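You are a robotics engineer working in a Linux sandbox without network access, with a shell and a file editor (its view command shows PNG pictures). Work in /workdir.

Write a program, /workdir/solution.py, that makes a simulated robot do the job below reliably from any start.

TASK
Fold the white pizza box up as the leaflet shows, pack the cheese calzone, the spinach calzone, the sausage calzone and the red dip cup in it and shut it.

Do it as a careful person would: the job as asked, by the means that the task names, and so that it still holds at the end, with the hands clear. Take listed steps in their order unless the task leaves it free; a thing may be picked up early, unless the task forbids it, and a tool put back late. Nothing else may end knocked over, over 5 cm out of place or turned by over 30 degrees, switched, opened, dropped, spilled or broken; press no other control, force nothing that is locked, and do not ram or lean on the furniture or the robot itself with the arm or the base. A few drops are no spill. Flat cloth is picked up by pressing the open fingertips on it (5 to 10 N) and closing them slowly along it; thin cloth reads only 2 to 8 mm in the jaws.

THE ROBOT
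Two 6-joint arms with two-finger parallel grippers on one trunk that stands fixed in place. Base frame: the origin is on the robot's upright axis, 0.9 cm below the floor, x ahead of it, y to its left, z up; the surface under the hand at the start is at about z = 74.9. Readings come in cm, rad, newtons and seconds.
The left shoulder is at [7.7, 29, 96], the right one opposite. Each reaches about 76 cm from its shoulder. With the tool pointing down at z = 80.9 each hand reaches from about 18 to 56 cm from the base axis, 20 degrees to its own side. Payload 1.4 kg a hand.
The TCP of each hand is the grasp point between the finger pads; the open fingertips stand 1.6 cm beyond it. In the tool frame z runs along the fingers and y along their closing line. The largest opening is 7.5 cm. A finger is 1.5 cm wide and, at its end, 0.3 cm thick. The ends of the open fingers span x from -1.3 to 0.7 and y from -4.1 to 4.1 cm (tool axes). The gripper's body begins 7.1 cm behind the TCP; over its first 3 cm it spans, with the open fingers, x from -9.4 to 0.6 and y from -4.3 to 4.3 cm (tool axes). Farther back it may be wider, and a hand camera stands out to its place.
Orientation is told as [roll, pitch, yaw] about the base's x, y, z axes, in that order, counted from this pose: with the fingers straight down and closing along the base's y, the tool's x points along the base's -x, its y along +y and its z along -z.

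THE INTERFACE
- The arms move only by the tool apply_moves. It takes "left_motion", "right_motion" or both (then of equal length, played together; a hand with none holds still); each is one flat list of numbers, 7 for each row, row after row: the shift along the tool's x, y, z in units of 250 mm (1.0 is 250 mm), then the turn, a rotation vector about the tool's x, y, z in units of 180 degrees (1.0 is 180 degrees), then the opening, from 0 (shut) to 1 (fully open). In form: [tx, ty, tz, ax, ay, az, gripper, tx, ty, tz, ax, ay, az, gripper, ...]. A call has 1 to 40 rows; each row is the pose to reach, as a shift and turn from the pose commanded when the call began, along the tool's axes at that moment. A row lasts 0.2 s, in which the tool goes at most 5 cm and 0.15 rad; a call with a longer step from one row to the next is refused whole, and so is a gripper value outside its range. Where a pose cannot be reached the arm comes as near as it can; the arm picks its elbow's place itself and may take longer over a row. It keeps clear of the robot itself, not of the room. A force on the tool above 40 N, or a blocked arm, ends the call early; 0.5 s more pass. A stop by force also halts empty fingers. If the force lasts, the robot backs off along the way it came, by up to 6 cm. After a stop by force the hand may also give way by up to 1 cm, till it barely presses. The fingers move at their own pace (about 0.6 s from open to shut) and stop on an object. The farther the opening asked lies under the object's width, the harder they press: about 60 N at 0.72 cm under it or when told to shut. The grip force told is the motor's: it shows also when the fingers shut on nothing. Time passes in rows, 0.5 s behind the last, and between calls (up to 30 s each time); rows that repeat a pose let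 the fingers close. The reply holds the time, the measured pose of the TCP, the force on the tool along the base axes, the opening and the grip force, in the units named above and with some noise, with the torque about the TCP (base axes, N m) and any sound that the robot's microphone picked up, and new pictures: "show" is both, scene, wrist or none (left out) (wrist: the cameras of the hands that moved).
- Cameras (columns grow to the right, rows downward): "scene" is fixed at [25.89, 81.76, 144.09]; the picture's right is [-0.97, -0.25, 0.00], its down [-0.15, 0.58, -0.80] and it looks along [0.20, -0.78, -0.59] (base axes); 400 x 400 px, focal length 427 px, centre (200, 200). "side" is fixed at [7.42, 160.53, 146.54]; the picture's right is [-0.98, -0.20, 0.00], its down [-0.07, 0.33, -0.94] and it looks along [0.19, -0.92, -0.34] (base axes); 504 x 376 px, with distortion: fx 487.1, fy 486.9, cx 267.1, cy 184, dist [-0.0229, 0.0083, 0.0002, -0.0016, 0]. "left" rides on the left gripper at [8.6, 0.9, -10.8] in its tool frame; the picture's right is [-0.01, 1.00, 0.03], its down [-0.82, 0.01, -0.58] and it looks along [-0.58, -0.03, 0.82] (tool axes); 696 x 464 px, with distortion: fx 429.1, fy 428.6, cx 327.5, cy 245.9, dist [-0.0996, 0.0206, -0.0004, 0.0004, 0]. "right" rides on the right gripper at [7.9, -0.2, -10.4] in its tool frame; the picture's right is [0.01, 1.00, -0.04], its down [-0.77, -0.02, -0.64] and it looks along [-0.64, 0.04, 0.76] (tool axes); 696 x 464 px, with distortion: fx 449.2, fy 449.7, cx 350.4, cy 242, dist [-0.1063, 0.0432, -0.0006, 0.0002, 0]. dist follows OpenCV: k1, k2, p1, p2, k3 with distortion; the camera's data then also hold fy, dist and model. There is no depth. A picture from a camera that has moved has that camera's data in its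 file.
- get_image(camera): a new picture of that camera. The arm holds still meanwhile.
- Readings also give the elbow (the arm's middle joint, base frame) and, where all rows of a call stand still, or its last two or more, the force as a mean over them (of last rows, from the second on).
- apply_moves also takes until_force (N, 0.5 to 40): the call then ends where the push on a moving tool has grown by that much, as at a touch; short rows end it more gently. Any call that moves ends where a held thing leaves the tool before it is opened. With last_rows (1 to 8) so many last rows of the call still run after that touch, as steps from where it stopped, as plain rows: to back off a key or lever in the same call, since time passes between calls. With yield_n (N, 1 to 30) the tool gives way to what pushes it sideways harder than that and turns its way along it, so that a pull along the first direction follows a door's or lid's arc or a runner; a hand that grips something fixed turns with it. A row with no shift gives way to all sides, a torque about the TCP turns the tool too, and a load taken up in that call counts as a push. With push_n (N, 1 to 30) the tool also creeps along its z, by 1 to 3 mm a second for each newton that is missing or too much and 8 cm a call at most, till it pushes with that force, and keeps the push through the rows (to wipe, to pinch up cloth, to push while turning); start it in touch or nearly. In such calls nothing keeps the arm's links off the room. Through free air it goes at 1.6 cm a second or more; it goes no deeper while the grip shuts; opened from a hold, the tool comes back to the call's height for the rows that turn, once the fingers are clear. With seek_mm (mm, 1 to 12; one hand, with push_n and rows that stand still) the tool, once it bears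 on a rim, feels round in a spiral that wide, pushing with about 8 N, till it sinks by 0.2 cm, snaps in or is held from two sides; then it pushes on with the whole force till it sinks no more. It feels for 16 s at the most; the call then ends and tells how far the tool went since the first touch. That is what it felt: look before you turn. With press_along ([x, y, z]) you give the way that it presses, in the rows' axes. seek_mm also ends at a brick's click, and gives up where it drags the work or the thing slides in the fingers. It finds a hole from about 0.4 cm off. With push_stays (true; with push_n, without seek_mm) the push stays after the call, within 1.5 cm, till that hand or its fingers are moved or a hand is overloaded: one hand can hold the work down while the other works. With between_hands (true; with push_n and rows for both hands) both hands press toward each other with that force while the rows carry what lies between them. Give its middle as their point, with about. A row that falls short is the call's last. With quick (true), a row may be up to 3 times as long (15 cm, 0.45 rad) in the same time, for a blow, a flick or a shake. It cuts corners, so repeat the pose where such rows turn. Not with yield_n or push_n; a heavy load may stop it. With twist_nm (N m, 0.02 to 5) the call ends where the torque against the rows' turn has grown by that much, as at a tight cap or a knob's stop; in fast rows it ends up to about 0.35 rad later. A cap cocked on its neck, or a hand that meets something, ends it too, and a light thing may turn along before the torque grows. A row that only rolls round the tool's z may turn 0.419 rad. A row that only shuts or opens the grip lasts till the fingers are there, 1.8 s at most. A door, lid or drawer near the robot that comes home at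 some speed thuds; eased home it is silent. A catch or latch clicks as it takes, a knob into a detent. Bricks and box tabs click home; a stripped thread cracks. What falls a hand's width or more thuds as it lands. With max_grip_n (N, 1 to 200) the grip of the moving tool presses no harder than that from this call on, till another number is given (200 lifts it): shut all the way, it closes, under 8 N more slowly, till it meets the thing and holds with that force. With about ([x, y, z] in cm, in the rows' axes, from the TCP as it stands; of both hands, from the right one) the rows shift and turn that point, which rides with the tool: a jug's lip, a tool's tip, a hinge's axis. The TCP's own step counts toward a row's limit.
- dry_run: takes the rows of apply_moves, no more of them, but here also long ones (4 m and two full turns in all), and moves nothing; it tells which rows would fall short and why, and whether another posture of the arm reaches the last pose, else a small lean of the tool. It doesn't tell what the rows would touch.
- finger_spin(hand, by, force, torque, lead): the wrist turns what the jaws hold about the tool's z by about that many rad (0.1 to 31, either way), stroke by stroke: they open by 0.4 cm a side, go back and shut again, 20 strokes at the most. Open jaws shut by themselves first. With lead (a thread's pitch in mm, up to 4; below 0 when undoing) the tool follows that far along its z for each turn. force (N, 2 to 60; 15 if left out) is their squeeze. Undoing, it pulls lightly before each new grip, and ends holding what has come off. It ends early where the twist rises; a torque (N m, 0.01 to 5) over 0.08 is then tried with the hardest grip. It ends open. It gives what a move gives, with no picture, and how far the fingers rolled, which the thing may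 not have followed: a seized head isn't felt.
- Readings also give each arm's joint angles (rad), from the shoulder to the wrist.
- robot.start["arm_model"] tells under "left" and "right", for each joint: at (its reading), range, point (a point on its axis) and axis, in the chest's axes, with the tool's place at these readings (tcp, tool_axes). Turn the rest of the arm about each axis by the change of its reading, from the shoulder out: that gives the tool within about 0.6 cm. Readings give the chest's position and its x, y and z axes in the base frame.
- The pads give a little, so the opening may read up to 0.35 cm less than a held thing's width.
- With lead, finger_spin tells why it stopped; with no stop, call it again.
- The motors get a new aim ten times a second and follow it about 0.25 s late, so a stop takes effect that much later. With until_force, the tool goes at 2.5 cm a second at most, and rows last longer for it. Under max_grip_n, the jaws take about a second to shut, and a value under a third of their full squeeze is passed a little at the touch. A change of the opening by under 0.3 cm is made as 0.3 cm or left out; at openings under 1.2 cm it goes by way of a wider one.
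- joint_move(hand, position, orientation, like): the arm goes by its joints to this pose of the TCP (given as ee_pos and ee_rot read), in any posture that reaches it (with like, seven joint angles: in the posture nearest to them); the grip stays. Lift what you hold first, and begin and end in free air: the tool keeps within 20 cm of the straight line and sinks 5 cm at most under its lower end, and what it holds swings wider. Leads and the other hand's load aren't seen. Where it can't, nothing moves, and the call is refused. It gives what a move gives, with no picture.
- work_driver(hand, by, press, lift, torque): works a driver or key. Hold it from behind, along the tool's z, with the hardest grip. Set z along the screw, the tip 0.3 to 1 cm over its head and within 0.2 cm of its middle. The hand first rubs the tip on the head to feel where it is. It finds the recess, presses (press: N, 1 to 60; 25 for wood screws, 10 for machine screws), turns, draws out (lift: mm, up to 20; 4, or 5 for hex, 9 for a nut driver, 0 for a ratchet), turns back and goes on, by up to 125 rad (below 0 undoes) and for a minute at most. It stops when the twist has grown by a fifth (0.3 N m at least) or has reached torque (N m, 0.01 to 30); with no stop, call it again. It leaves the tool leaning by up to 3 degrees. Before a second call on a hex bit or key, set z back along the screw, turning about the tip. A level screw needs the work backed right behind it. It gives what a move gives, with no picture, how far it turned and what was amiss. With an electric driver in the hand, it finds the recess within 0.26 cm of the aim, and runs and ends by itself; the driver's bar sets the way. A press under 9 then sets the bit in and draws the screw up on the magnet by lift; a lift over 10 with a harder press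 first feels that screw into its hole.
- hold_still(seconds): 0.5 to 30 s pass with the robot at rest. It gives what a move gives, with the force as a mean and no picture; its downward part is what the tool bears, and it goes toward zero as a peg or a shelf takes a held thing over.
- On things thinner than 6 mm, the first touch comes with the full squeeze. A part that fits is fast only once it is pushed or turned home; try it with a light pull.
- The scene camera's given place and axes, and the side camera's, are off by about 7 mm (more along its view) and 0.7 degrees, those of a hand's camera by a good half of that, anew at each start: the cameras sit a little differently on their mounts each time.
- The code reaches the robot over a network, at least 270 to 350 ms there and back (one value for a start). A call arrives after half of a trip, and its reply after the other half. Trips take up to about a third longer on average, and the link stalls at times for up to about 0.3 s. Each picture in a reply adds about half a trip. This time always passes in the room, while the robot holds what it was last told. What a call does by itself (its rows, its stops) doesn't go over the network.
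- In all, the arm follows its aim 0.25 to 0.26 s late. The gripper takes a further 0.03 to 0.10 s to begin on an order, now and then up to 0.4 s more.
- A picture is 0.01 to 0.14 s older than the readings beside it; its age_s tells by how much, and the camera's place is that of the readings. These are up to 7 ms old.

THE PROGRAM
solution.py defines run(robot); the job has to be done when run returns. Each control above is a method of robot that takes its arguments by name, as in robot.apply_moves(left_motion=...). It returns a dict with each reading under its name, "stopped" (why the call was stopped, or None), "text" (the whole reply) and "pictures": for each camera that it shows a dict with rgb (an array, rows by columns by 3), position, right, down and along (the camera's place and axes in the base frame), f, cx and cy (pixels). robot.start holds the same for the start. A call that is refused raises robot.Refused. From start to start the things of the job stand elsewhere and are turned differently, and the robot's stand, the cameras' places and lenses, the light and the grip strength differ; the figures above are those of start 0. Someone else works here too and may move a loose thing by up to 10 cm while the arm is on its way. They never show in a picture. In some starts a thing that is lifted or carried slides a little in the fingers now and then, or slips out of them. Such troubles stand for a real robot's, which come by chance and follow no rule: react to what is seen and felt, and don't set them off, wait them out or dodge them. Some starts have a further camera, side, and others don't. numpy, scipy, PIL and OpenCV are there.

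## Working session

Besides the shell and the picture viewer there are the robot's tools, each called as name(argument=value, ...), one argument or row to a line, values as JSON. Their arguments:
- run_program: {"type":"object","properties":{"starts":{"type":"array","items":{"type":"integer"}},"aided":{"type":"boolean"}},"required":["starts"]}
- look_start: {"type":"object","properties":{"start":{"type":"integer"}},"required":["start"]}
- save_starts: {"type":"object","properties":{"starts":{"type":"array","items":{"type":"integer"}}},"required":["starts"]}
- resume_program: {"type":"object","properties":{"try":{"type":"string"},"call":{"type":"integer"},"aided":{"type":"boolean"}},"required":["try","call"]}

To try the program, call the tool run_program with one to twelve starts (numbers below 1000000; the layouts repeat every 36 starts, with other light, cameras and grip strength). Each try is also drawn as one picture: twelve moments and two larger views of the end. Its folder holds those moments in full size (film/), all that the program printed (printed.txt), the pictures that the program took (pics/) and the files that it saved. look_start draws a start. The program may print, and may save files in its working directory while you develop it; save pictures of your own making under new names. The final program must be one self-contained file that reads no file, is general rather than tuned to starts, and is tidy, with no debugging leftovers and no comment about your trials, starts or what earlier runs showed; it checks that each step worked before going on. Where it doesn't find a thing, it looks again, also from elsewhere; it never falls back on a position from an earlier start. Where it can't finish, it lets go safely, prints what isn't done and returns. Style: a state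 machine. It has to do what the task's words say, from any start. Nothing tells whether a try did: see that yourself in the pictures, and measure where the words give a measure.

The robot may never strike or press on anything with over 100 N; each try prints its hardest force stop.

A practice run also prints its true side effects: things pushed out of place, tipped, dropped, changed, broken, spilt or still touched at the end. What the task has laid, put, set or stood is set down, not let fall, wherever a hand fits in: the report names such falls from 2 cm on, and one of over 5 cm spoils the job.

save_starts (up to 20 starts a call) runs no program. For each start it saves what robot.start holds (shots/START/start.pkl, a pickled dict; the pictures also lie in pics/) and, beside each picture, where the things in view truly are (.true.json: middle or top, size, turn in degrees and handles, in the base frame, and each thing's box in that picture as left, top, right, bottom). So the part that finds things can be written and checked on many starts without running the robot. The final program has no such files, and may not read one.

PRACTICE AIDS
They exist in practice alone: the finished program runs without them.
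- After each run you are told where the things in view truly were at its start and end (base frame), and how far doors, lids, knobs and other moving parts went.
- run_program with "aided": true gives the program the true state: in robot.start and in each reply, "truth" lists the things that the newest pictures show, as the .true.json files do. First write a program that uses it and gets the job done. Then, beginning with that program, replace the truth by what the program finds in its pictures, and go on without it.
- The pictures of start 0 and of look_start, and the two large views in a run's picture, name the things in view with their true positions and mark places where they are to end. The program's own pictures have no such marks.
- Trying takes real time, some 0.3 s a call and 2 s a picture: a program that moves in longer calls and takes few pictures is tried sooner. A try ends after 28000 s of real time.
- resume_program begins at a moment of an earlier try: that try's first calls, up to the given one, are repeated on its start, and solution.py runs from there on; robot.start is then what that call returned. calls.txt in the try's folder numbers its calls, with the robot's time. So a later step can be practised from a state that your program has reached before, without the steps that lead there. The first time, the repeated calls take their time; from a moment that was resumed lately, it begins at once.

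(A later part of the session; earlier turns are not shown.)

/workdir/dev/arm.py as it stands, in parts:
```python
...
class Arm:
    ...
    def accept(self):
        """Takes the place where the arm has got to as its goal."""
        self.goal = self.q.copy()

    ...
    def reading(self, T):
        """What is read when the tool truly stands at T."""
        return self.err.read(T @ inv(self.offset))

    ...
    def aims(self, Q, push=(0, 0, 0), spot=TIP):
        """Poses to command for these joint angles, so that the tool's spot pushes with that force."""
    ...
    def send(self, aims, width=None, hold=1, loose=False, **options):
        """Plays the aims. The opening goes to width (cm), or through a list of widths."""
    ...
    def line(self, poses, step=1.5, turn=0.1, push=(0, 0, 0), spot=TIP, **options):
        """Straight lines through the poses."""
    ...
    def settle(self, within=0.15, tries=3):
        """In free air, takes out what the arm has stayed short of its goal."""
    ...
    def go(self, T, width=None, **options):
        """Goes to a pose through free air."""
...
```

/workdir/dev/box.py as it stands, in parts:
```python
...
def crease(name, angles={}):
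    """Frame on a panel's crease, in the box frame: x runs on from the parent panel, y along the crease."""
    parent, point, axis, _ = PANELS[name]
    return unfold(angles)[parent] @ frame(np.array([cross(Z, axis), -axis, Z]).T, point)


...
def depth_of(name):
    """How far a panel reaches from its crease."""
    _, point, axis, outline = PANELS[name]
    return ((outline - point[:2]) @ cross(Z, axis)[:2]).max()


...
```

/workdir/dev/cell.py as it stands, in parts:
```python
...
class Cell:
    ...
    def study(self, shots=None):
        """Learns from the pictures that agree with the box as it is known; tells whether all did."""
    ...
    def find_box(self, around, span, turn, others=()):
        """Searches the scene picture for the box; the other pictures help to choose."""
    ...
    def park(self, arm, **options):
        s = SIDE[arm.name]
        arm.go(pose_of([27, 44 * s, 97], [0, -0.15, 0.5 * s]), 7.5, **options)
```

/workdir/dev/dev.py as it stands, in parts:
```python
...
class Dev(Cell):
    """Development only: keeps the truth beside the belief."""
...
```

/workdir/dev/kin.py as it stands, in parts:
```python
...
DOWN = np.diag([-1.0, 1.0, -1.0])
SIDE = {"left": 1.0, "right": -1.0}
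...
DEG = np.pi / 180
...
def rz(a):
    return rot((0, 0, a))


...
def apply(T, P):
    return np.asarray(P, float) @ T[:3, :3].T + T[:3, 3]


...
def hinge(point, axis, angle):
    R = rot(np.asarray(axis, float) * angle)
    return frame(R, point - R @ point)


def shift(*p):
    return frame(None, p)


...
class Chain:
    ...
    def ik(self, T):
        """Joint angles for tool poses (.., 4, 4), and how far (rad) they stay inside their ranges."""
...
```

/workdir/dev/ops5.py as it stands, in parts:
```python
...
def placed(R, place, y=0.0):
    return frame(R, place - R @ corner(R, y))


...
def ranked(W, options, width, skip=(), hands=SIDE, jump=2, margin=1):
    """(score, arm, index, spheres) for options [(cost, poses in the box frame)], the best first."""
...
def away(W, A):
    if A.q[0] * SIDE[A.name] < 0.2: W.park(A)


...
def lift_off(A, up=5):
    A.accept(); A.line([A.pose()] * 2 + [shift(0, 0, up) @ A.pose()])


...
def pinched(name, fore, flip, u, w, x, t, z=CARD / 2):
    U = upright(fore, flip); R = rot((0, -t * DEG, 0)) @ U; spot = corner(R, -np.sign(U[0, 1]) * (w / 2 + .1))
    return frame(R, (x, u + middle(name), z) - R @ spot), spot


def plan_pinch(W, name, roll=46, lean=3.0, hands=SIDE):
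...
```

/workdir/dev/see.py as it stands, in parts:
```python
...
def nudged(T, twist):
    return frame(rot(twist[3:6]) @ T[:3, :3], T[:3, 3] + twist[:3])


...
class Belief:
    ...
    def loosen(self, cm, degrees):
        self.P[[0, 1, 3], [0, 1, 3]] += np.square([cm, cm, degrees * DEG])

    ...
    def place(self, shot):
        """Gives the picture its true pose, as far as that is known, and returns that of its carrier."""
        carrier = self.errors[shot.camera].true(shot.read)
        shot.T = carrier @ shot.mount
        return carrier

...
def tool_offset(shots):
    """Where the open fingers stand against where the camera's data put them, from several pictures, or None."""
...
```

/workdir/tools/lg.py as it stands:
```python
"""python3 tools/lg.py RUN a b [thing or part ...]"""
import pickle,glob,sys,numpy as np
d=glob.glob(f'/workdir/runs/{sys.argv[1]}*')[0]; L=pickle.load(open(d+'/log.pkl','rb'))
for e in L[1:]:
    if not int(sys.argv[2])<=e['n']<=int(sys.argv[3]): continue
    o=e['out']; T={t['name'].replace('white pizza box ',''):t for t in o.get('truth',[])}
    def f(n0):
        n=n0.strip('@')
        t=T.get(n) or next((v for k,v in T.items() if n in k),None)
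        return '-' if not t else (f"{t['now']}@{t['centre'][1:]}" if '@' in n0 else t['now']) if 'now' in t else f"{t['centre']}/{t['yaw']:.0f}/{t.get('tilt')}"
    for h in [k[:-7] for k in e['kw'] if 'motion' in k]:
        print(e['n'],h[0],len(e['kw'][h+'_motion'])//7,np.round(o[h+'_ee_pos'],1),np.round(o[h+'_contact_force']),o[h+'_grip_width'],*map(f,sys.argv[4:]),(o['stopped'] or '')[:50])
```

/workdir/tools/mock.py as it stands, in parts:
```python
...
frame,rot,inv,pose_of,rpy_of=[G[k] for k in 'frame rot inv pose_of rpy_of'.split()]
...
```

```bash
cd /workdir && for d in runs/064_*; do echo "== $d"; grep -v '^  look' $d/printed.txt | cut -c1-150; done; ls runs/064_start40 runs/064_start40/pics | head -70; cat tools/mont.py tmp/f.py tmp/w.py
```

```text
== runs/064_start37
l [0.  0.3 0.2] r [ 0.  -0.3 -0.9] dump 19
[29] pinch side+ r (-20, 1, 3, 36) 0.4 i[-1.7  2.8 -0. ] w5.13 g3 o-0.2 4.68 peak 0.1 1 side+=0 | 45.3 10.9 159.0 
[40] pinch inner l (0, 1, 0, 36) 0.5 i[-1.6 -0.2  0.2] w5.04 g4 o-0.1 4.8 peak 25.4 14 inner=6 | 45.2 10.5 159.0 
[51] pinch wing+ r (0, 1, -4, 46) 0.2 i[-2.6 23.5  0.1] w4.23 g7 o-0.5 4.14 peak 46.1 17 wing+=20 | 45.6 10.6 160.0 
[61] pinch flap r (0, -1, 0, 36) 0.4 i[-2.6 -0.1  0.1] w4.32 g8 o-0.5 4.08 peak 35.8 11 flap=10 | 45.9 11.2 160.0 
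calls 61 cpu 6.7
== runs/064_start38
l [-0.1  0.2 -0.2] r [ 0.3  0.2 -0.4] dump 17
[28] pinch side+ r (-20, 1, 3, 36) 0.3 i[-1.7  3.  -0.2] w5.1 g2 o-0.4 4.62 peak 1.3 2 side+=2 | 50.0 4.3 162.0 
[40] pinch inner l (-10, 1, 2.5, 36) 0.4 i[-1.8  2.4  0.2] w5.07 g3 o-0.1 4.62 peak 3.4 1 inner=3 | 49.9 3.7 162.0 
[51] pinch wing+ r (0, 1, 0, 36) 0.4 i[-2.6 27.5 -0.1] w4.08 g0 o-0.2 3.71 peak 1.1 35 wing+=1 | 43.3 5.7 172.0 
[61] pinch flap r (0, -1, 0, 36) 0.4 i[-2.7  0.1 -0. ] w4.28 g4 o-0.9 3.81 peak 0.0 12 flap=0 | 43.5 6.2 172.0 
calls 61 cpu 6.4
== runs/064_start40
l [ 0.2  0.6 -0.6] r [-0.6 -0.   0.6] dump 18
[27] pinch side+ l (20, -1, 0, 36) 0.4 i[-1.6  0.2  0.2] w5.1 g4 o-0.1 4.62 peak 0.1 -0 side+=0 | 48.0 12.9 -167.0 
[37] pinch inner l (0, 1, 0, 36) 0.5 i[-1.7 -0.2  0.4] w5.03 g5 o-0.1 4.78 peak 28.4 7 inner=8 | 48.0 12.9 -167.0 
wing+ no pinch
[47] pinch flap r (10, -1, -4, 36) 0.3 i[-2.4 -4.1 -0.1] w4.28 g4 o-0.4 4.04 peak 37.1 15 flap=12 | 47.9 13.8 -167.0 
calls 47 cpu 6.4
== runs/064_start42
l [-0.1  0.2 -0.1] r [ 0.4 -0.2 -0.5] dump 17
[28] pinch side+ r (0, 1, 0, 36) 0.5 i[-1.8  0.1  0.2] w5.05 g3 o-0.3 4.9 peak 34.7 15 side+=10 | 43.8 -11.0 155.0 
[41] pinch inner l (-20, 1, 0, 46) 0.4 i[-2.   0.2  0.5] w4.97 g0 o-0.6 4.75 peak 39.0 18 inner=14 | 43.5 -11.5 155.0 
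wing+ no pinch
[52] pinch flap r (0, -1, 4, 46) 0.3 i[-2.6  4.1  0.1] w4.25 g4 o-0.7 3.95 peak 46.7 20 flap=20 | 43.7 -10.9 156.0 
calls 52 cpu 4.4
== runs/064_start43
l [0.1 0.2 0. ] r [-0.8  0.  -0. ] dump 20
[29] pinch side+ r (-10, 1, 6, 36) 0.4 i[-1.6  5.9  0.1] w5.04 g3 o-0.1 4.68 peak 0.0 1 side+=0 | 44.8 5.6 164.0 
[42] pinch inner l (0, 1, 0, 36) 0.5 i[-1.6 -0.3  0.3] w4.99 g3 o0.0 4.81 peak 26.4 6 inner=7 | 44.7 5.6 164.0 
[53] pinch wing+ r (0, 1, 0, 36) 0.4 i[-2.6 27.4 -0. ] w4.21 g6 o-0.7 3.77 peak -0.0 -0 wing+=-0 | 44.8 5.7 166.0 
[63] pinch flap r (0, -1, 0, 36) 0.4 i[-2.6 -0.1  0.2] w4.26 g6 o-0.5 4.08 peak 37.9 16 flap=14 | 45.0 6.3 166.0 
calls 63 cpu 5.9
== runs/064_start46
l [-0.   0.   0.6] r [-0.3 -0.3 -0.1] dump 19
[29] pinch side+ l (-10, 1, 0, 36) 0.5 i[-1.6  0.   0.1] w5.12 g4 o0.0 4.68 peak 5.3 6 side+=5 | 42.5 15.8 144.0 
[40] pinch inner l (0, 1, 0, 46) 0.5 i[-2.   0.3  0.5] w5.07 g5 o-0.4 4.76 peak 34.9 10 inner=12 | 42.0 15.1 144.0 
wing+ no pinch
flap no pinch
calls 40 cpu 5.1
== runs/064_start50
l [-0.3  0.2  0.1] r [ 0.8 -0.4  0. ] dump 19
side+ no pinch
inner no pinch
[28] pinch wing+ r (30, -1, 0, 36) 0.1 i[-2.4 27.4  0. ] w4.09 g14 o-0.5 3.81 peak 0.0 -0 wing+=0 | 31.0 7.2 -140.0 
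[37] pinch flap r (10, -1, -4, 36) 0.3 i[-2.7 -3.8 -0. ] w4.2 g0 o-0.8 3.84 peak 3.0 14 flap=4 | 30.4 8.1 -140.0 
calls 37 cpu 5.6
== runs/064_start57
l [ 0.3  0.4 -0.1] r [ 0.5  0.5 -0.2] dump 18
[28] pinch side+ r (-20, 1, 3, 36) 0.4 i[-1.8  3.   0. ] w4.98 g1 o-0.5 4.64 peak 0.0 1 side+=0 | 50.5 4.4 152.0 
[40] pinch inner l (-20, 1, 0, 46) 0.4 i[-1.8  0.   0.3] w4.94 g1 o-0.2 4.56 peak 0.2 -0 inner=0 | 50.1 4.0 153.0 
[51] pinch wing+ r (0, 1, 0, 36) 0.4 i[-2.8 27.5 -0. ] w4.14 g1 o-1.2 3.76 peak 0.0 -1 wing+=0 | 50.6 3.9 154.0 
[61] pinch flap r (0, -1, 0, 36) 0.4 i[-2.5 -0.2  0.2] w4.29 g8 o-0.5 4.1 peak 36.6 17 flap=13 | 50.9 4.4 154.0 
calls 61 cpu 6.0
== runs/064_start63
l [ 0.1 -0.5 -0.6] r [-0.3 -0.3 -0.2] dump 18
[30] pinch side- l (10, -1, 0, 36) 0.5 i[-1.8 -0.   0.2] w5.12 g3 o-0.3 4.84 peak 34.8 14 side-=11 | 46.7 3.4 34.0 
[43] pinch inner r (20, -1, 0, 46) 0.4 i[-1.8 -0.1  0.2] w4.99 g2 o-0.2 4.77 peak 36.8 13 inner=13 | 46.3 3.8 34.0 
wing- no pinch
flap no pinch
calls 43 cpu 5.3
== runs/064_start65
l [-0.5  0.2  0.7] r [ 0.5  0.2 -0.9] dump 18
[28] pinch side+ r (-20, 1, 0, 36) 0.4 i[-1.7 -0.  -0.1] w5.07 g3 o0.0 4.73 peak -0.0 1 side+=0 | 45.8 0.9 173.0 
[38] pinch inner l (-10, 1, 0, 46) 0.5 i[-2.  -0.   0.2] w5.04 g4 o-0.2 4.55 peak 0.6 -0 inner=1 | 45.8 0.5 173.0 
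[49] pinch wing+ r (0, 1, 0, 36) 0.4 i[-2.6 27.5  0.1] w4.21 g6 o-0.6 3.74 peak 0.0 -0 wing+=0 | 46.2 0.5 174.0 
[61] pinch flap r (0, -1, 0, 46) 0.4 i[-2.7  0.2  0.1] w4.24 g4 o-0.8 4.08 peak 45.7 21 flap=19 | 46.1 1.2 175.0 
calls 61 cpu 6.1
== runs/064_start70
l [ 0.   0.1 -0.5]   look 14 right -10 0.41 [-1.04 -0.26  1.43]
r [-0.5 -0.2  0.1] dump 20
side- no pinch
inner no pinch
[29] pinch wing- r (-20, 1, 0, 36) 0.3 i[ -2.5 -26.8  -1.7] w4.09 g0 o-0.4 3.72 peak 0.0 19 | 39.8 0.6 134.0 
flap left arm: the pose is out of its range [-0.35  1.32  0.24  1.58  0.07  0.43]
calls 32 cpu 5.9
== runs/064_start71
l [ 0.3  0.  -0.4] Traceback (most recent call last):
  File "solution.py", line 1426, in run
    main(r)
  File "solution.py", line 1377, in main
    A.go(W.B @ opts[i][1][0], 7.5, show='wrist'); W.study(); shots += W.fresh
  File "solution.py", line 851, in go
    raise Fault(f"{self.name} arm: the pose is out of its range {end.round(2)}")
<run_path>.Fault: right arm: the pose is out of its range [ 0.63  1.18  0.38  1.63  0.01 -1.66]
calls 10 cpu 3.1
runs/064_start40:
calls.txt
film
film.png
log.pkl
pics
printed.txt
solution.py
state18.pkl

runs/064_start40/pics:
000_left.json
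000_left.png
000_right.json
000_right.png
000_scene.json
000_scene.png
000_side.json
000_side.png
003_scene.json
003_scene.png
004_left.json
004_left.png
006_left.json
006_left.png
007_left.json
007_left.png
009_left.json
009_left.png
010_left.json
010_left.png
012_left.json
012_left.png
015_left.json
015_left.png
018_right.json
018_right.png
019_right.json
019_right.png
021_right.json
021_right.png
024_right.json
024_right.png
027_left.json
027_left.png
027_scene.json
027_scene.png
037_left.json
037_left.png
037_scene.json
037_scene.png
038_left.json
038_left.png
038_scene.json
038_scene.png
049_left.json
049_left.png
049_scene.json
049_scene.png
051_right.json
051_right.png
051_scene.json
051_scene.png
061_right.json
061_right.png
061_scene.json
061_scene.png
import sys, cv2, numpy as np
def mont(files, out, cols, scale=1.0, labels=None):
    ims=[cv2.imread(f) if isinstance(f,str) else f for f in files]
    ims=[cv2.resize(i,None,fx=scale,fy=scale,interpolation=cv2.INTER_AREA if scale<1 else cv2.INTER_CUBIC) for i in ims]
    h=max(i.shape[0] for i in ims); w=max(i.shape[1] for i in ims)
    rows=(len(ims)+cols-1)//cols
    M=np.zeros((rows*h,cols*w,3),np.uint8)
    for k,i in enumerate(ims):
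        r,c=divmod(k,cols)
        M[r*h:r*h+i.shape[0],c*w:c*w+i.shape[1]]=i
        t=labels[k] if labels else (files[k][-28:] if isinstance(files[k],str) else '')
        cv2.putText(M,t,(c*w+3,r*h+13),cv2.FONT_HERSHEY_SIMPLEX,0.45,(0,0,0),3)
        cv2.putText(M,t,(c*w+3,r*h+13),cv2.FONT_HERSHEY_SIMPLEX,0.45,(0,255,255),1)
    cv2.imwrite(out,M)
if __name__=='__main__':
    mont(sys.argv[4:],sys.argv[1],int(sys.argv[2]),float(sys.argv[3]))
exec(open('/workdir/tmp/rp.py').read())
d,a,b=sys.argv[1],int(sys.argv[2]),int(sys.argv[3]); names=sys.argv[4:] or ['side+']; shots=[]; ims=[]; lab=[]
def hook(W,e):
    for n,sh in shots: ims.append(wire(W,sh)); lab.append(str(n))
    shots.clear()
    if W.robot.n<a: return
    shots.extend((W.robot.n,s) for s in W.fresh)
    for h,A in W.arms.items():
        if h+'_motion' in e['kw']:
            T=inv(W.B)@A.pose(); m=e['kw'][h+'_motion']; o=e['out']
            print(W.robot.n,h[0],len(m)//7,apply(T,TIP).round(1),'z',T[:2,2].round(2),'F',(W.B[:3,:3].T@A.force).round(0),'w',round(m[-1]*7.5,1),A.width,'g',round(A.squeeze),*[W.tru.get(n) for n in names],'|',*W.b['centre'][:2],W.b['tilt'] or '',(o['stopped'] or '')[:60])
replay(d,hook,b)
if ims: mont(ims[-9:],'tmp/a.png',3,.7,lab[-9:])
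"""W for a dumped state, with the current solution.py: world('046',220)"""
import sys,glob,pickle,base64; sys.path.insert(0,'/workdir/tools')
from util import loadlog
exec(open('/workdir/solution.py').read())
np.set_printoptions(precision=2,suppress=True,linewidth=170)
def world(run,n):
    global BLOB,BLOB_N
    d=sorted(glob.glob(f'/workdir/runs/{run}*'))[0]; L=loadlog(d); N0=int(open(d+'/printed.txt').read().split('calls ')[-1].split()[0])-len(L)+1
    class R: start={**L[0]['out'],**L[n-N0]['out']}
    BLOB=base64.b64encode(open(f'{d}/state{n}.pkl','rb').read()); BLOB_N=n
    W=Dev(R()); W.load(); return W
```

```bash
cd /workdir && for s in 37 43 65 42 40; do echo == $s; python3 tools/lg.py 064_start$s 19 30 'right side' 'white pizza box'; done; cat dev/pin0.py | head -40
```

```text
== 37
19 r 19 [ 27.1 -43.7  96.5] [-4.  2. -2.] 7.5 0.0 [44.6, 11.2, 73.4]/159/0 
20 r 29 [31.2 12.9 81.7] [0. 1. 2.] 7.5 0.0 [44.6, 11.2, 73.4]/159/0 
21 r 5 [32.1 12.7 77.3] [0. 1. 2.] 7.5 0.0 [44.6, 11.2, 73.4]/159/0 
22 r 2 [32.3 12.9 77.4] [-0.  1.  3.] 7.5 0.0 [44.6, 11.2, 73.4]/159/0 
23 r 6 [32.4 13.1 75.6] [-0.  1.  2.] 7.5 0.0 [44.6, 11.2, 73.4]/159/0 
24 r 3 [32.3 13.  75.3] [-2. -1.  7.] 7.5 0.0 [44.6, 11.2, 73.4]/159/0 
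25 r 9 [32.1 13.2 75.3] [-2.  1.  6.] 5.13 0.6 [45.0, 11.1, 73.4]/159/0 
26 r 4 [32.  13.1 75.1] [-2. -1. 16.] 5.13 0.4 [45.0, 11.1, 73.4]/159/0 
27 r 18 [33.3 12.7 76.5] [-2. -3. 13.] 4.68 0.1 [45.0, 11.1, 73.4]/159/0 
28 r 4 [32.9 13.  77.8] [ 1.  2. -2.] 7.47 0.1 [45.3, 10.9, 73.5]/159/0 
29 r 11 [32.4 12.9 82.3] [ 4.  8. -0.] 7.47 0.1 [45.3, 10.9, 73.5]/159/0 
30 r 29 [ 27.  -43.8  96.7] [ 3. -2.  2.] 7.47 0.1 [45.3, 10.9, 73.5]/159/0 
== 43
19 r 5 [ 22.1 -49.4 102.2] [ 0. -2.  1.] 7.49 0.0 [44.5, 5.7, 73.8]/165/0 
20 r 26 [ 26.2 -43.3  96.8] [-3.  1. -1.] 7.49 0.0 [44.5, 5.7, 73.8]/165/0 
21 r 20 [31.1  3.1 82.1] [-4. -5.  0.] 7.49 0.0 [44.5, 5.7, 73.8]/165/0 
22 r 5 [31.   3.2 77.6] [-0.  0.  2.] 7.49 0.0 [44.5, 5.7, 73.8]/165/0 
23 r 6 [31.1  3.4 75.6] [ 1. -0.  3.] 7.49 0.0 [44.5, 5.7, 73.8]/165/0 
24 r 3 [31.   3.4 75.5] [1. 1. 8.] 7.49 0.0 [44.5, 5.7, 73.8]/165/0 
25 r 9 [30.7  3.5 75.5] [1. 1. 7.] 5.04 0.8 [44.6, 5.7, 73.8]/164/0 
26 r 4 [30.6  3.5 75.4] [-1. -2. 16.] 5.04 0.5 [44.6, 5.7, 73.8]/164/0 
27 r 18 [32.2  3.1 77. ] [-4. -3. 14.] 4.68 0.0 [44.6, 5.7, 73.8]/164/0 
28 r 4 [31.7  3.2 78.5] [ 1.  1. -2.] 7.49 0.0 [44.8, 5.6, 73.8]/164/0 
29 r 11 [31.4  3.2 82.6] [ 5.  5. -1.] 7.49 0.0 [44.8, 5.6, 73.8]/164/0 
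30 r 20 [ 27.  -43.9  96.8] [ 4. -1.  2.] 7.49 0.0 [44.8, 5.6, 73.8]/164/0 
== 65
19 r 20 [34.   2.7 82.6] [-3. -4.  1.] 7.49 0.0 [45.3, 1.0, 74.0]/174/0 
20 r 5 [33.8  3.  78. ] [1. 0. 2.] 7.49 0.0 [45.3, 1.0, 74.0]/174/0 
21 r 2 [33.7  3.1 78.1] [-3. -3.  1.] 7.49 0.0 [45.3, 1.0, 74.0]/174/0 
22 r 6 [33.8  3.3 76.2] [2. 0. 2.] 7.49 0.0 [45.3, 1.0, 74.0]/174/0 
23 r 3 [33.7  3.3 76. ] [ 0. -1.  7.] 7.49 0.0 [45.3, 1.0, 74.0]/174/0 
24 r 9 [33.3  3.4 76.1] [ 0. -1.  8.] 5.07 1.2 [45.8, 0.9, 74.0]/173/0 
25 r 4 [33.1  3.5 76. ] [ 2. -2. 17.] 5.07 1.0 [45.8, 0.9, 74.0]/173/0 
26 r 18 [34.5  3.  76.7] [-4. -3. 14.] 4.73 -0.0 [45.8, 0.9, 74.0]/173/0 
27 r 4 [33.9  3.1 78.2] [ 2.  1. -1.] 7.49 0.0 [45.8, 0.9, 74.0]/173/0 
28 r 11 [34.2  3.3 83.4] [ 5.  5. -1.] 7.49 0.0 [45.8, 0.9, 74.0]/173/0 
29 r 20 [ 27.  -44.8  96.9] [ 3. -2.  1.] 7.49 - [45.8, 0.9, 74.0]/173/0 
30 l 14 [47.9 19.3 82.1] [-5.  2.  1.] 7.49 0.0 [45.8, 0.9, 74.0]/173/0 
== 42
19 r 5 [31.9 -6.4 77.6] [ 0. -0.  2.] 7.5 0.0 [43.3, -10.7, 73.7]/155/0 
20 r 2 [32.1 -6.8 77.5] [-1.  0.  2.] 7.5 0.0 [43.3, -10.7, 73.7]/155/0 
21 r 2 [31.9 -6.9 77.3] [-0.  0.  1.] 7.5 0.0 [43.3, -10.7, 73.7]/155/0 
22 r 6 [32.  -6.8 75.4] [-0. -1.  6.] 7.5 0.0 [43.3, -10.7, 73.7]/155/0 
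23 r 3 [31.9 -6.8 75.4] [-1. -1.  8.] 7.5 0.0 [43.3, -10.7, 73.7]/155/0 
24 r 9 [31.6 -6.7 75.4] [-0.  1.  6.] 5.05 0.4 [43.7, -10.9, 73.7]/155/0 
25 r 4 [31.5 -6.6 75.3] [-0.  1. 15.] 5.05 0.2 [43.7, -10.9, 73.7]/155/0 
26 r 18 [32.9 -7.  77.1] [-1.  0. 16.] 4.9 34.7 [43.7, -10.9, 73.7]/155/0 
27 r 4 [32.4 -6.7 78.4] [-1.  0. -2.] 7.5 10.2 [43.8, -11.0, 73.7]/155/0 
28 r 11 [32.3 -7.  82.4] [ 4.  3. -1.] 7.5 10.2 [43.8, -11.0, 73.7]/155/0 
29 r 16 [ 26.6 -44.1  96.5] [ 3. -2.  2.] 7.5 - [43.8, -11.0, 73.7]/155/0 
30 l 19 [51.7  5.4 82.2] [-4.  2.  1.] 7.5 10.2 [43.8, -11.0, 73.7]/155/0 
== 40
19 l 18 [36.3 10.8 82.6] [-0.  0.  2.] 7.5 0.0 [47.8, 12.9, 74.3]/-167/0 
20 l 5 [35.9 10.9 77.7] [0. 1. 2.] 7.5 0.0 [47.8, 12.9, 74.3]/-167/0 
21 l 6 [36.  10.8 75.8] [ 0. -0.  6.] 7.5 0.0 [47.8, 12.9, 74.3]/-167/0 
22 l 3 [35.9 10.8 75.8] [ 2.  1. 12.] 7.49 0.0 [47.8, 12.9, 74.3]/-167/0 
23 l 9 [35.6 10.6 75.8] [-1. -1.  8.] 5.1 0.4 [47.9, 12.9, 74.3]/-167/0 
24 l 4 [35.5 10.7 75.7] [-2.  1. 16.] 5.1 0.1 [47.9, 12.9, 74.3]/-167/0 
25 l 18 [37.1 10.7 77.6] [-4.  1. 14.] 4.62 0.1 [47.9, 12.9, 74.3]/-167/0 
26 l 4 [36.5 10.4 79.1] [ 1. -1. -2.] 7.5 0.1 [48.0, 12.9, 74.3]/-167/0 
27 l 11 [36.4 11.  82.8] [ 5. -2. -1.] 7.5 0.1 [48.0, 12.9, 74.3]/-167/0 
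28 l 16 [42.6 31.  82.7] [-7. -1. -1.] 7.5 0.1 [48.0, 12.9, 74.3]/-167/0 
29 l 5 [43.2 31.  78. ] [ 0. -0.  2.] 7.5 0.1 [48.0, 12.9, 74.3]/-167/0 
30 l 2 [43.  31.1 77.8] [-0.  0.  2.] 7.5 0.1 [48.0, 12.9, 74.3]/-167/0 
def pinch(W, name, F, G, inside, lean=3.5, roll=45):
    C = crease(name, W.ang); D = depth_of(name) - (.28 if name == 'inner' else 0); w = min(7.5, D + inside + 1.0)
    def pose(fore, flip, u, w):
        R = rot((0, lean * DEG, 0)) @ upright(fore, flip); spot = corner(R, -np.sign(R[0, 1]) * (w / 2 + .1))
        return frame(R, (-inside, u + (27.5 if 'wing' in name else 0) * np.sign(C[1, 1]), CARD / 2) - R @ spot), spot
    opts = {}
    for k in itertools.product(range(-30, 31, 10), (1, -1), (0,) if name == 'inner' else (0, -3, 3)):
        T = pose(*k, w)[0]
        opts[k] = [C @ P for P in [shift(0, 0, 7) @ T] + [hinge(np.array([-inside, 0, 0]), -Y, a * DEG) @ T for a in (0, roll / 2, roll)]]
    A, k = W.choose(opts, 5); T, spot = pose(*k, w)
    if A.other.q[0] * SIDE[A.other.name] < .2: W.park(A.other)
    W.busy = A
    W.look(A, A.go(W.B @ C @ shift(-3, 0, 7) @ T, 7.5, max_grip_n=200, show='wrist'))
    H = W.B @ C
    A.line(H @ shift(0, 0, 2.5) @ T, width=w); A.settle(); W.look(A)
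    A.line([H @ shift(0, 0, 1) @ T, H @ T, H @ shift(0, 0, -.4) @ T], step=.8)
    A.goal = A.q.copy(); A.trim *= 0; A.send(A.aims([A.goal] * 3, (0, 0, -F), spot * [1, .3, 1]))
    def st():
        h = inv(W.B @ C); sp = pose(*k, A.width)[1]; T = h @ A.pose(); i = apply(T, sp); o = apply(T, sp * [1, -1, 1])
        a = W.ang[name] + (W.ang['rim'] if name == 'inner' else 0)
        return f'[a{a:.0f} w{A.width:.2f} g{A.squeeze:.0f} f{A.force[2]:.0f} i{i[0]:.1f},{i[2]:.1f} o{o[2]:.1f}]'
    out = [st()]
    A.jaws(D - 1.8, 3, max_grip_n=G); out.append(st())
    spot = pose(*k, A.width)[1]; T0 = A.pose(); c = apply(T0, spot); A.goal = A.q.copy(); last = 0
    try:
        for to in (6, 15, 27, roll):
            A.line([hinge(c, -H[:3, 1], t * DEG) @ T0 for t in np.linspace(last, to, int((to - last) / 3) + 1)[1:]], push=(0, 0, -F), spot=spot); last = to
            out.append(st())
            if A.squeeze < 1: break
    except Fault as e: out.append(str(e)[:50])
    ok = A.squeeze > 2
    A.line(shift(0, 0, 1.2) @ A.pose(), width=7.5, max_grip_n=200, hold=2); A.line(shift(0, 0, 5) @ A.pose())
    print(name, A.name[0], k, (F, G, inside), *out, 'rest', W.ang[name])
    return W.ang[name] + (W.ang['rim'] if name == 'inner' else 0) > 8
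```

```bash
cd /workdir && cat > dev/e22.py <<'EOF'
SCHED = dict(
 A=(3, 13, -.3, [(2.6,-.3),(5.1,-.62),(7.7,-.62),(10.3,-.62),(13,-.62),(15,-.62)], 200),
 B=(3, 13, .3, [(0,-.02),(0,-.02),(1.5,-.02),(3,-.34),(4.5,-.34),(6,-.66),(8,-.66),(10.5,-.66),(13,-.66),(15,-.66)], 200),
 C=(5, 13, .62, [(0,.3),(1.2,.3),(2.4,-.02),(3.6,-.02),(4.8,-.34),(6,-.34),(7.2,-.66),(9,-.66),(11,-.66),(14,-.66),(17,-.66)], 200),
 D=(3, 13, .3, [(0,-1.5),(0,-1.5),(1.5,-1.5),(3,-1.5),(4.5,-1.5),(6,-1.5),(8,-1.5),(10.5,-1.5),(13,-1.5),(15,-1.5)], 7),
 E=(3, 21, .3, [(0,-.02),(0,-.02),(1.5,-.02),(3,-.34),(4.5,-.34),(6,-.66),(8,-.66),(10.5,-.66),(13,-.66),(15,-.66)], 200),
)


def trial(W, name, A, k, v):
    lean, F, w1, rows, G = SCHED[v]
    C = crease(name, W.ang); D = depth_of(name) - (.28 if name == 'inner' else 0); w = 7.5; inside = w + .1 - D - .55
    pose = lambda *a: pinched(name, *a); H = W.B @ C
    T, spot = pose(*k, w, -inside, -lean)
    A.line(H @ shift(0, 0, 2) @ T, width=w); A.settle(.2)
    A.line([H @ shift(0, 0, 1) @ T, H @ T, H @ shift(0, 0, -.25) @ T], step=.8)
    A.accept(); A.send(A.aims([A.goal] * 2, (0, 0, -5), spot * [1, -.1, 1]))
    A.send([A.cmd] * 6, np.linspace(7.5, D + w1, 7)[1:], loose=True); A.accept(); A.send(A.aims([A.goal] * 3, (0, 0, -F), spot * [1, .5, 1]), show='wrist'); g = A.squeeze
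    fit = W.box.fit(W.fresh[0]); Tt = inv(H) @ nudged(W.box.place(W.fresh[0]), fit['move']); tl = np.arcsin(-Tt[2, 1] * np.sign(Tt[0, 1])) / DEG
    spot = pose(*k, A.width, 0, 0)[1]; T0 = A.pose(); c = apply(T0, spot); aims, ws = [], []
    for t, dw in rows:
        a = A.aims(A.chain.ik(A.reading(hinge(c, -H[:3, 1], t * DEG) @ T0)[None])[0], (0, 0, -F), spot); aims += a; ws += [ws[-1] if ws else D + w1] * (len(a) - 1) + [D + dw]
    A.send(aims, ws, loose=True, max_grip_n=G, show='wrist'); out = f'{v}:{W.tru[name] + (W.tru["rim"] if name == "inner" else 0):.0f}/l{tl:.1f}g{g:.0f},{A.squeeze:.0f}'
    A.accept(); A.line([shift(0, 0, 1.2) @ A.pose()] * 2, width=7.5, max_grip_n=200)
    A.line([shift(0, 0, 3) @ A.pose(), H @ pose(*k, 7.5, -2, 0, 7)[0]], show='both'); W.box.loosen(.7, 1.5); W.box.doubt[name] = 2; W.study()
    return out


def main(robot):
    W = Dev(robot)
    first = [s for s in W.fresh if s.camera in SIDE]
    for A in W.arms.values(): W.park(A)
    W.find_box(shift(41, 7, 74.3), 26, 180, first)
    for A in W.arms.values():
        shots = [s for s in first if s.camera == A.name]
        for h, spins in ((15, (0, 180)), (11, (90, 270)), (12, (45, 135, 225, 315))):
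            opts = [(t * .01 + abs(y - 3) * .01, [placed(rot(Y * -t * DEG) @ rz(s * DEG) @ DOWN, np.array([0, y, h]))]) for t in (0, 15) for s in spins for y in (-8, 12, 20)]
            for _, _, i, _ in ranked(W, opts, 7.5, (), [A.name])[:1]:
                A.go(W.B @ opts[i][1][0], 7.5, show='wrist'); W.study(); shots += W.fresh
        A.offset = tool_offset(shots)
        if A.offset is None: A.offset = np.eye(4); print('no offset')
        W.park(A)
    W.things = dict(W.tthings); s = -np.sign(W.B[0, 0]); tag = '+' if s > 0 else '-'
    W.things['leaflet'] = (W.B, (-40 * s - 20, -30, 0), (-40 * s + 20, 50, 27))
    for name in ('side' + tag, 'inner', 'wing' + tag):
        out = []
        try:
            v, A, key = plan_pinch(W, name); away(W, A.other); out += [A.name[0], key]
            A.go(W.B @ crease(name, W.ang) @ pinched(name, *key[:3], 7.5, -2, -3, 7)[0], 7.5, show='both'); W.study()
            for v in SCHED: out.append(trial(W, name, A, key[:3], v))
        except Fault as e:
            out.append(str(e)[:60])
            if 'no ' not in str(e):
                for A in W.arms.values(): lift_off(A)
        print(robot.n, name, *out)
EOF
./mk kin cam box solid see arm cell dev ops5 e22 && python3 tools/mock.py 1 | cut -c1-200
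```

```text
51 side+ r (-20, 1, 3, 36) A:0/l4.7g10,10 B:0/l2.7g10,10 C:0/l6.9g10,10 D:0/l6.6g10,10 E:0/l6.5g10,10
93 inner l (0, 1, 0, 36) A:0/l3.0g10,10 B:0/l3.1g10,10 C:0/l5.0g10,10 D:0/l3.1g10,10 E:0/l3.1g10,10
93 wing+ no pinch
calls 93 cpu 2.0
```

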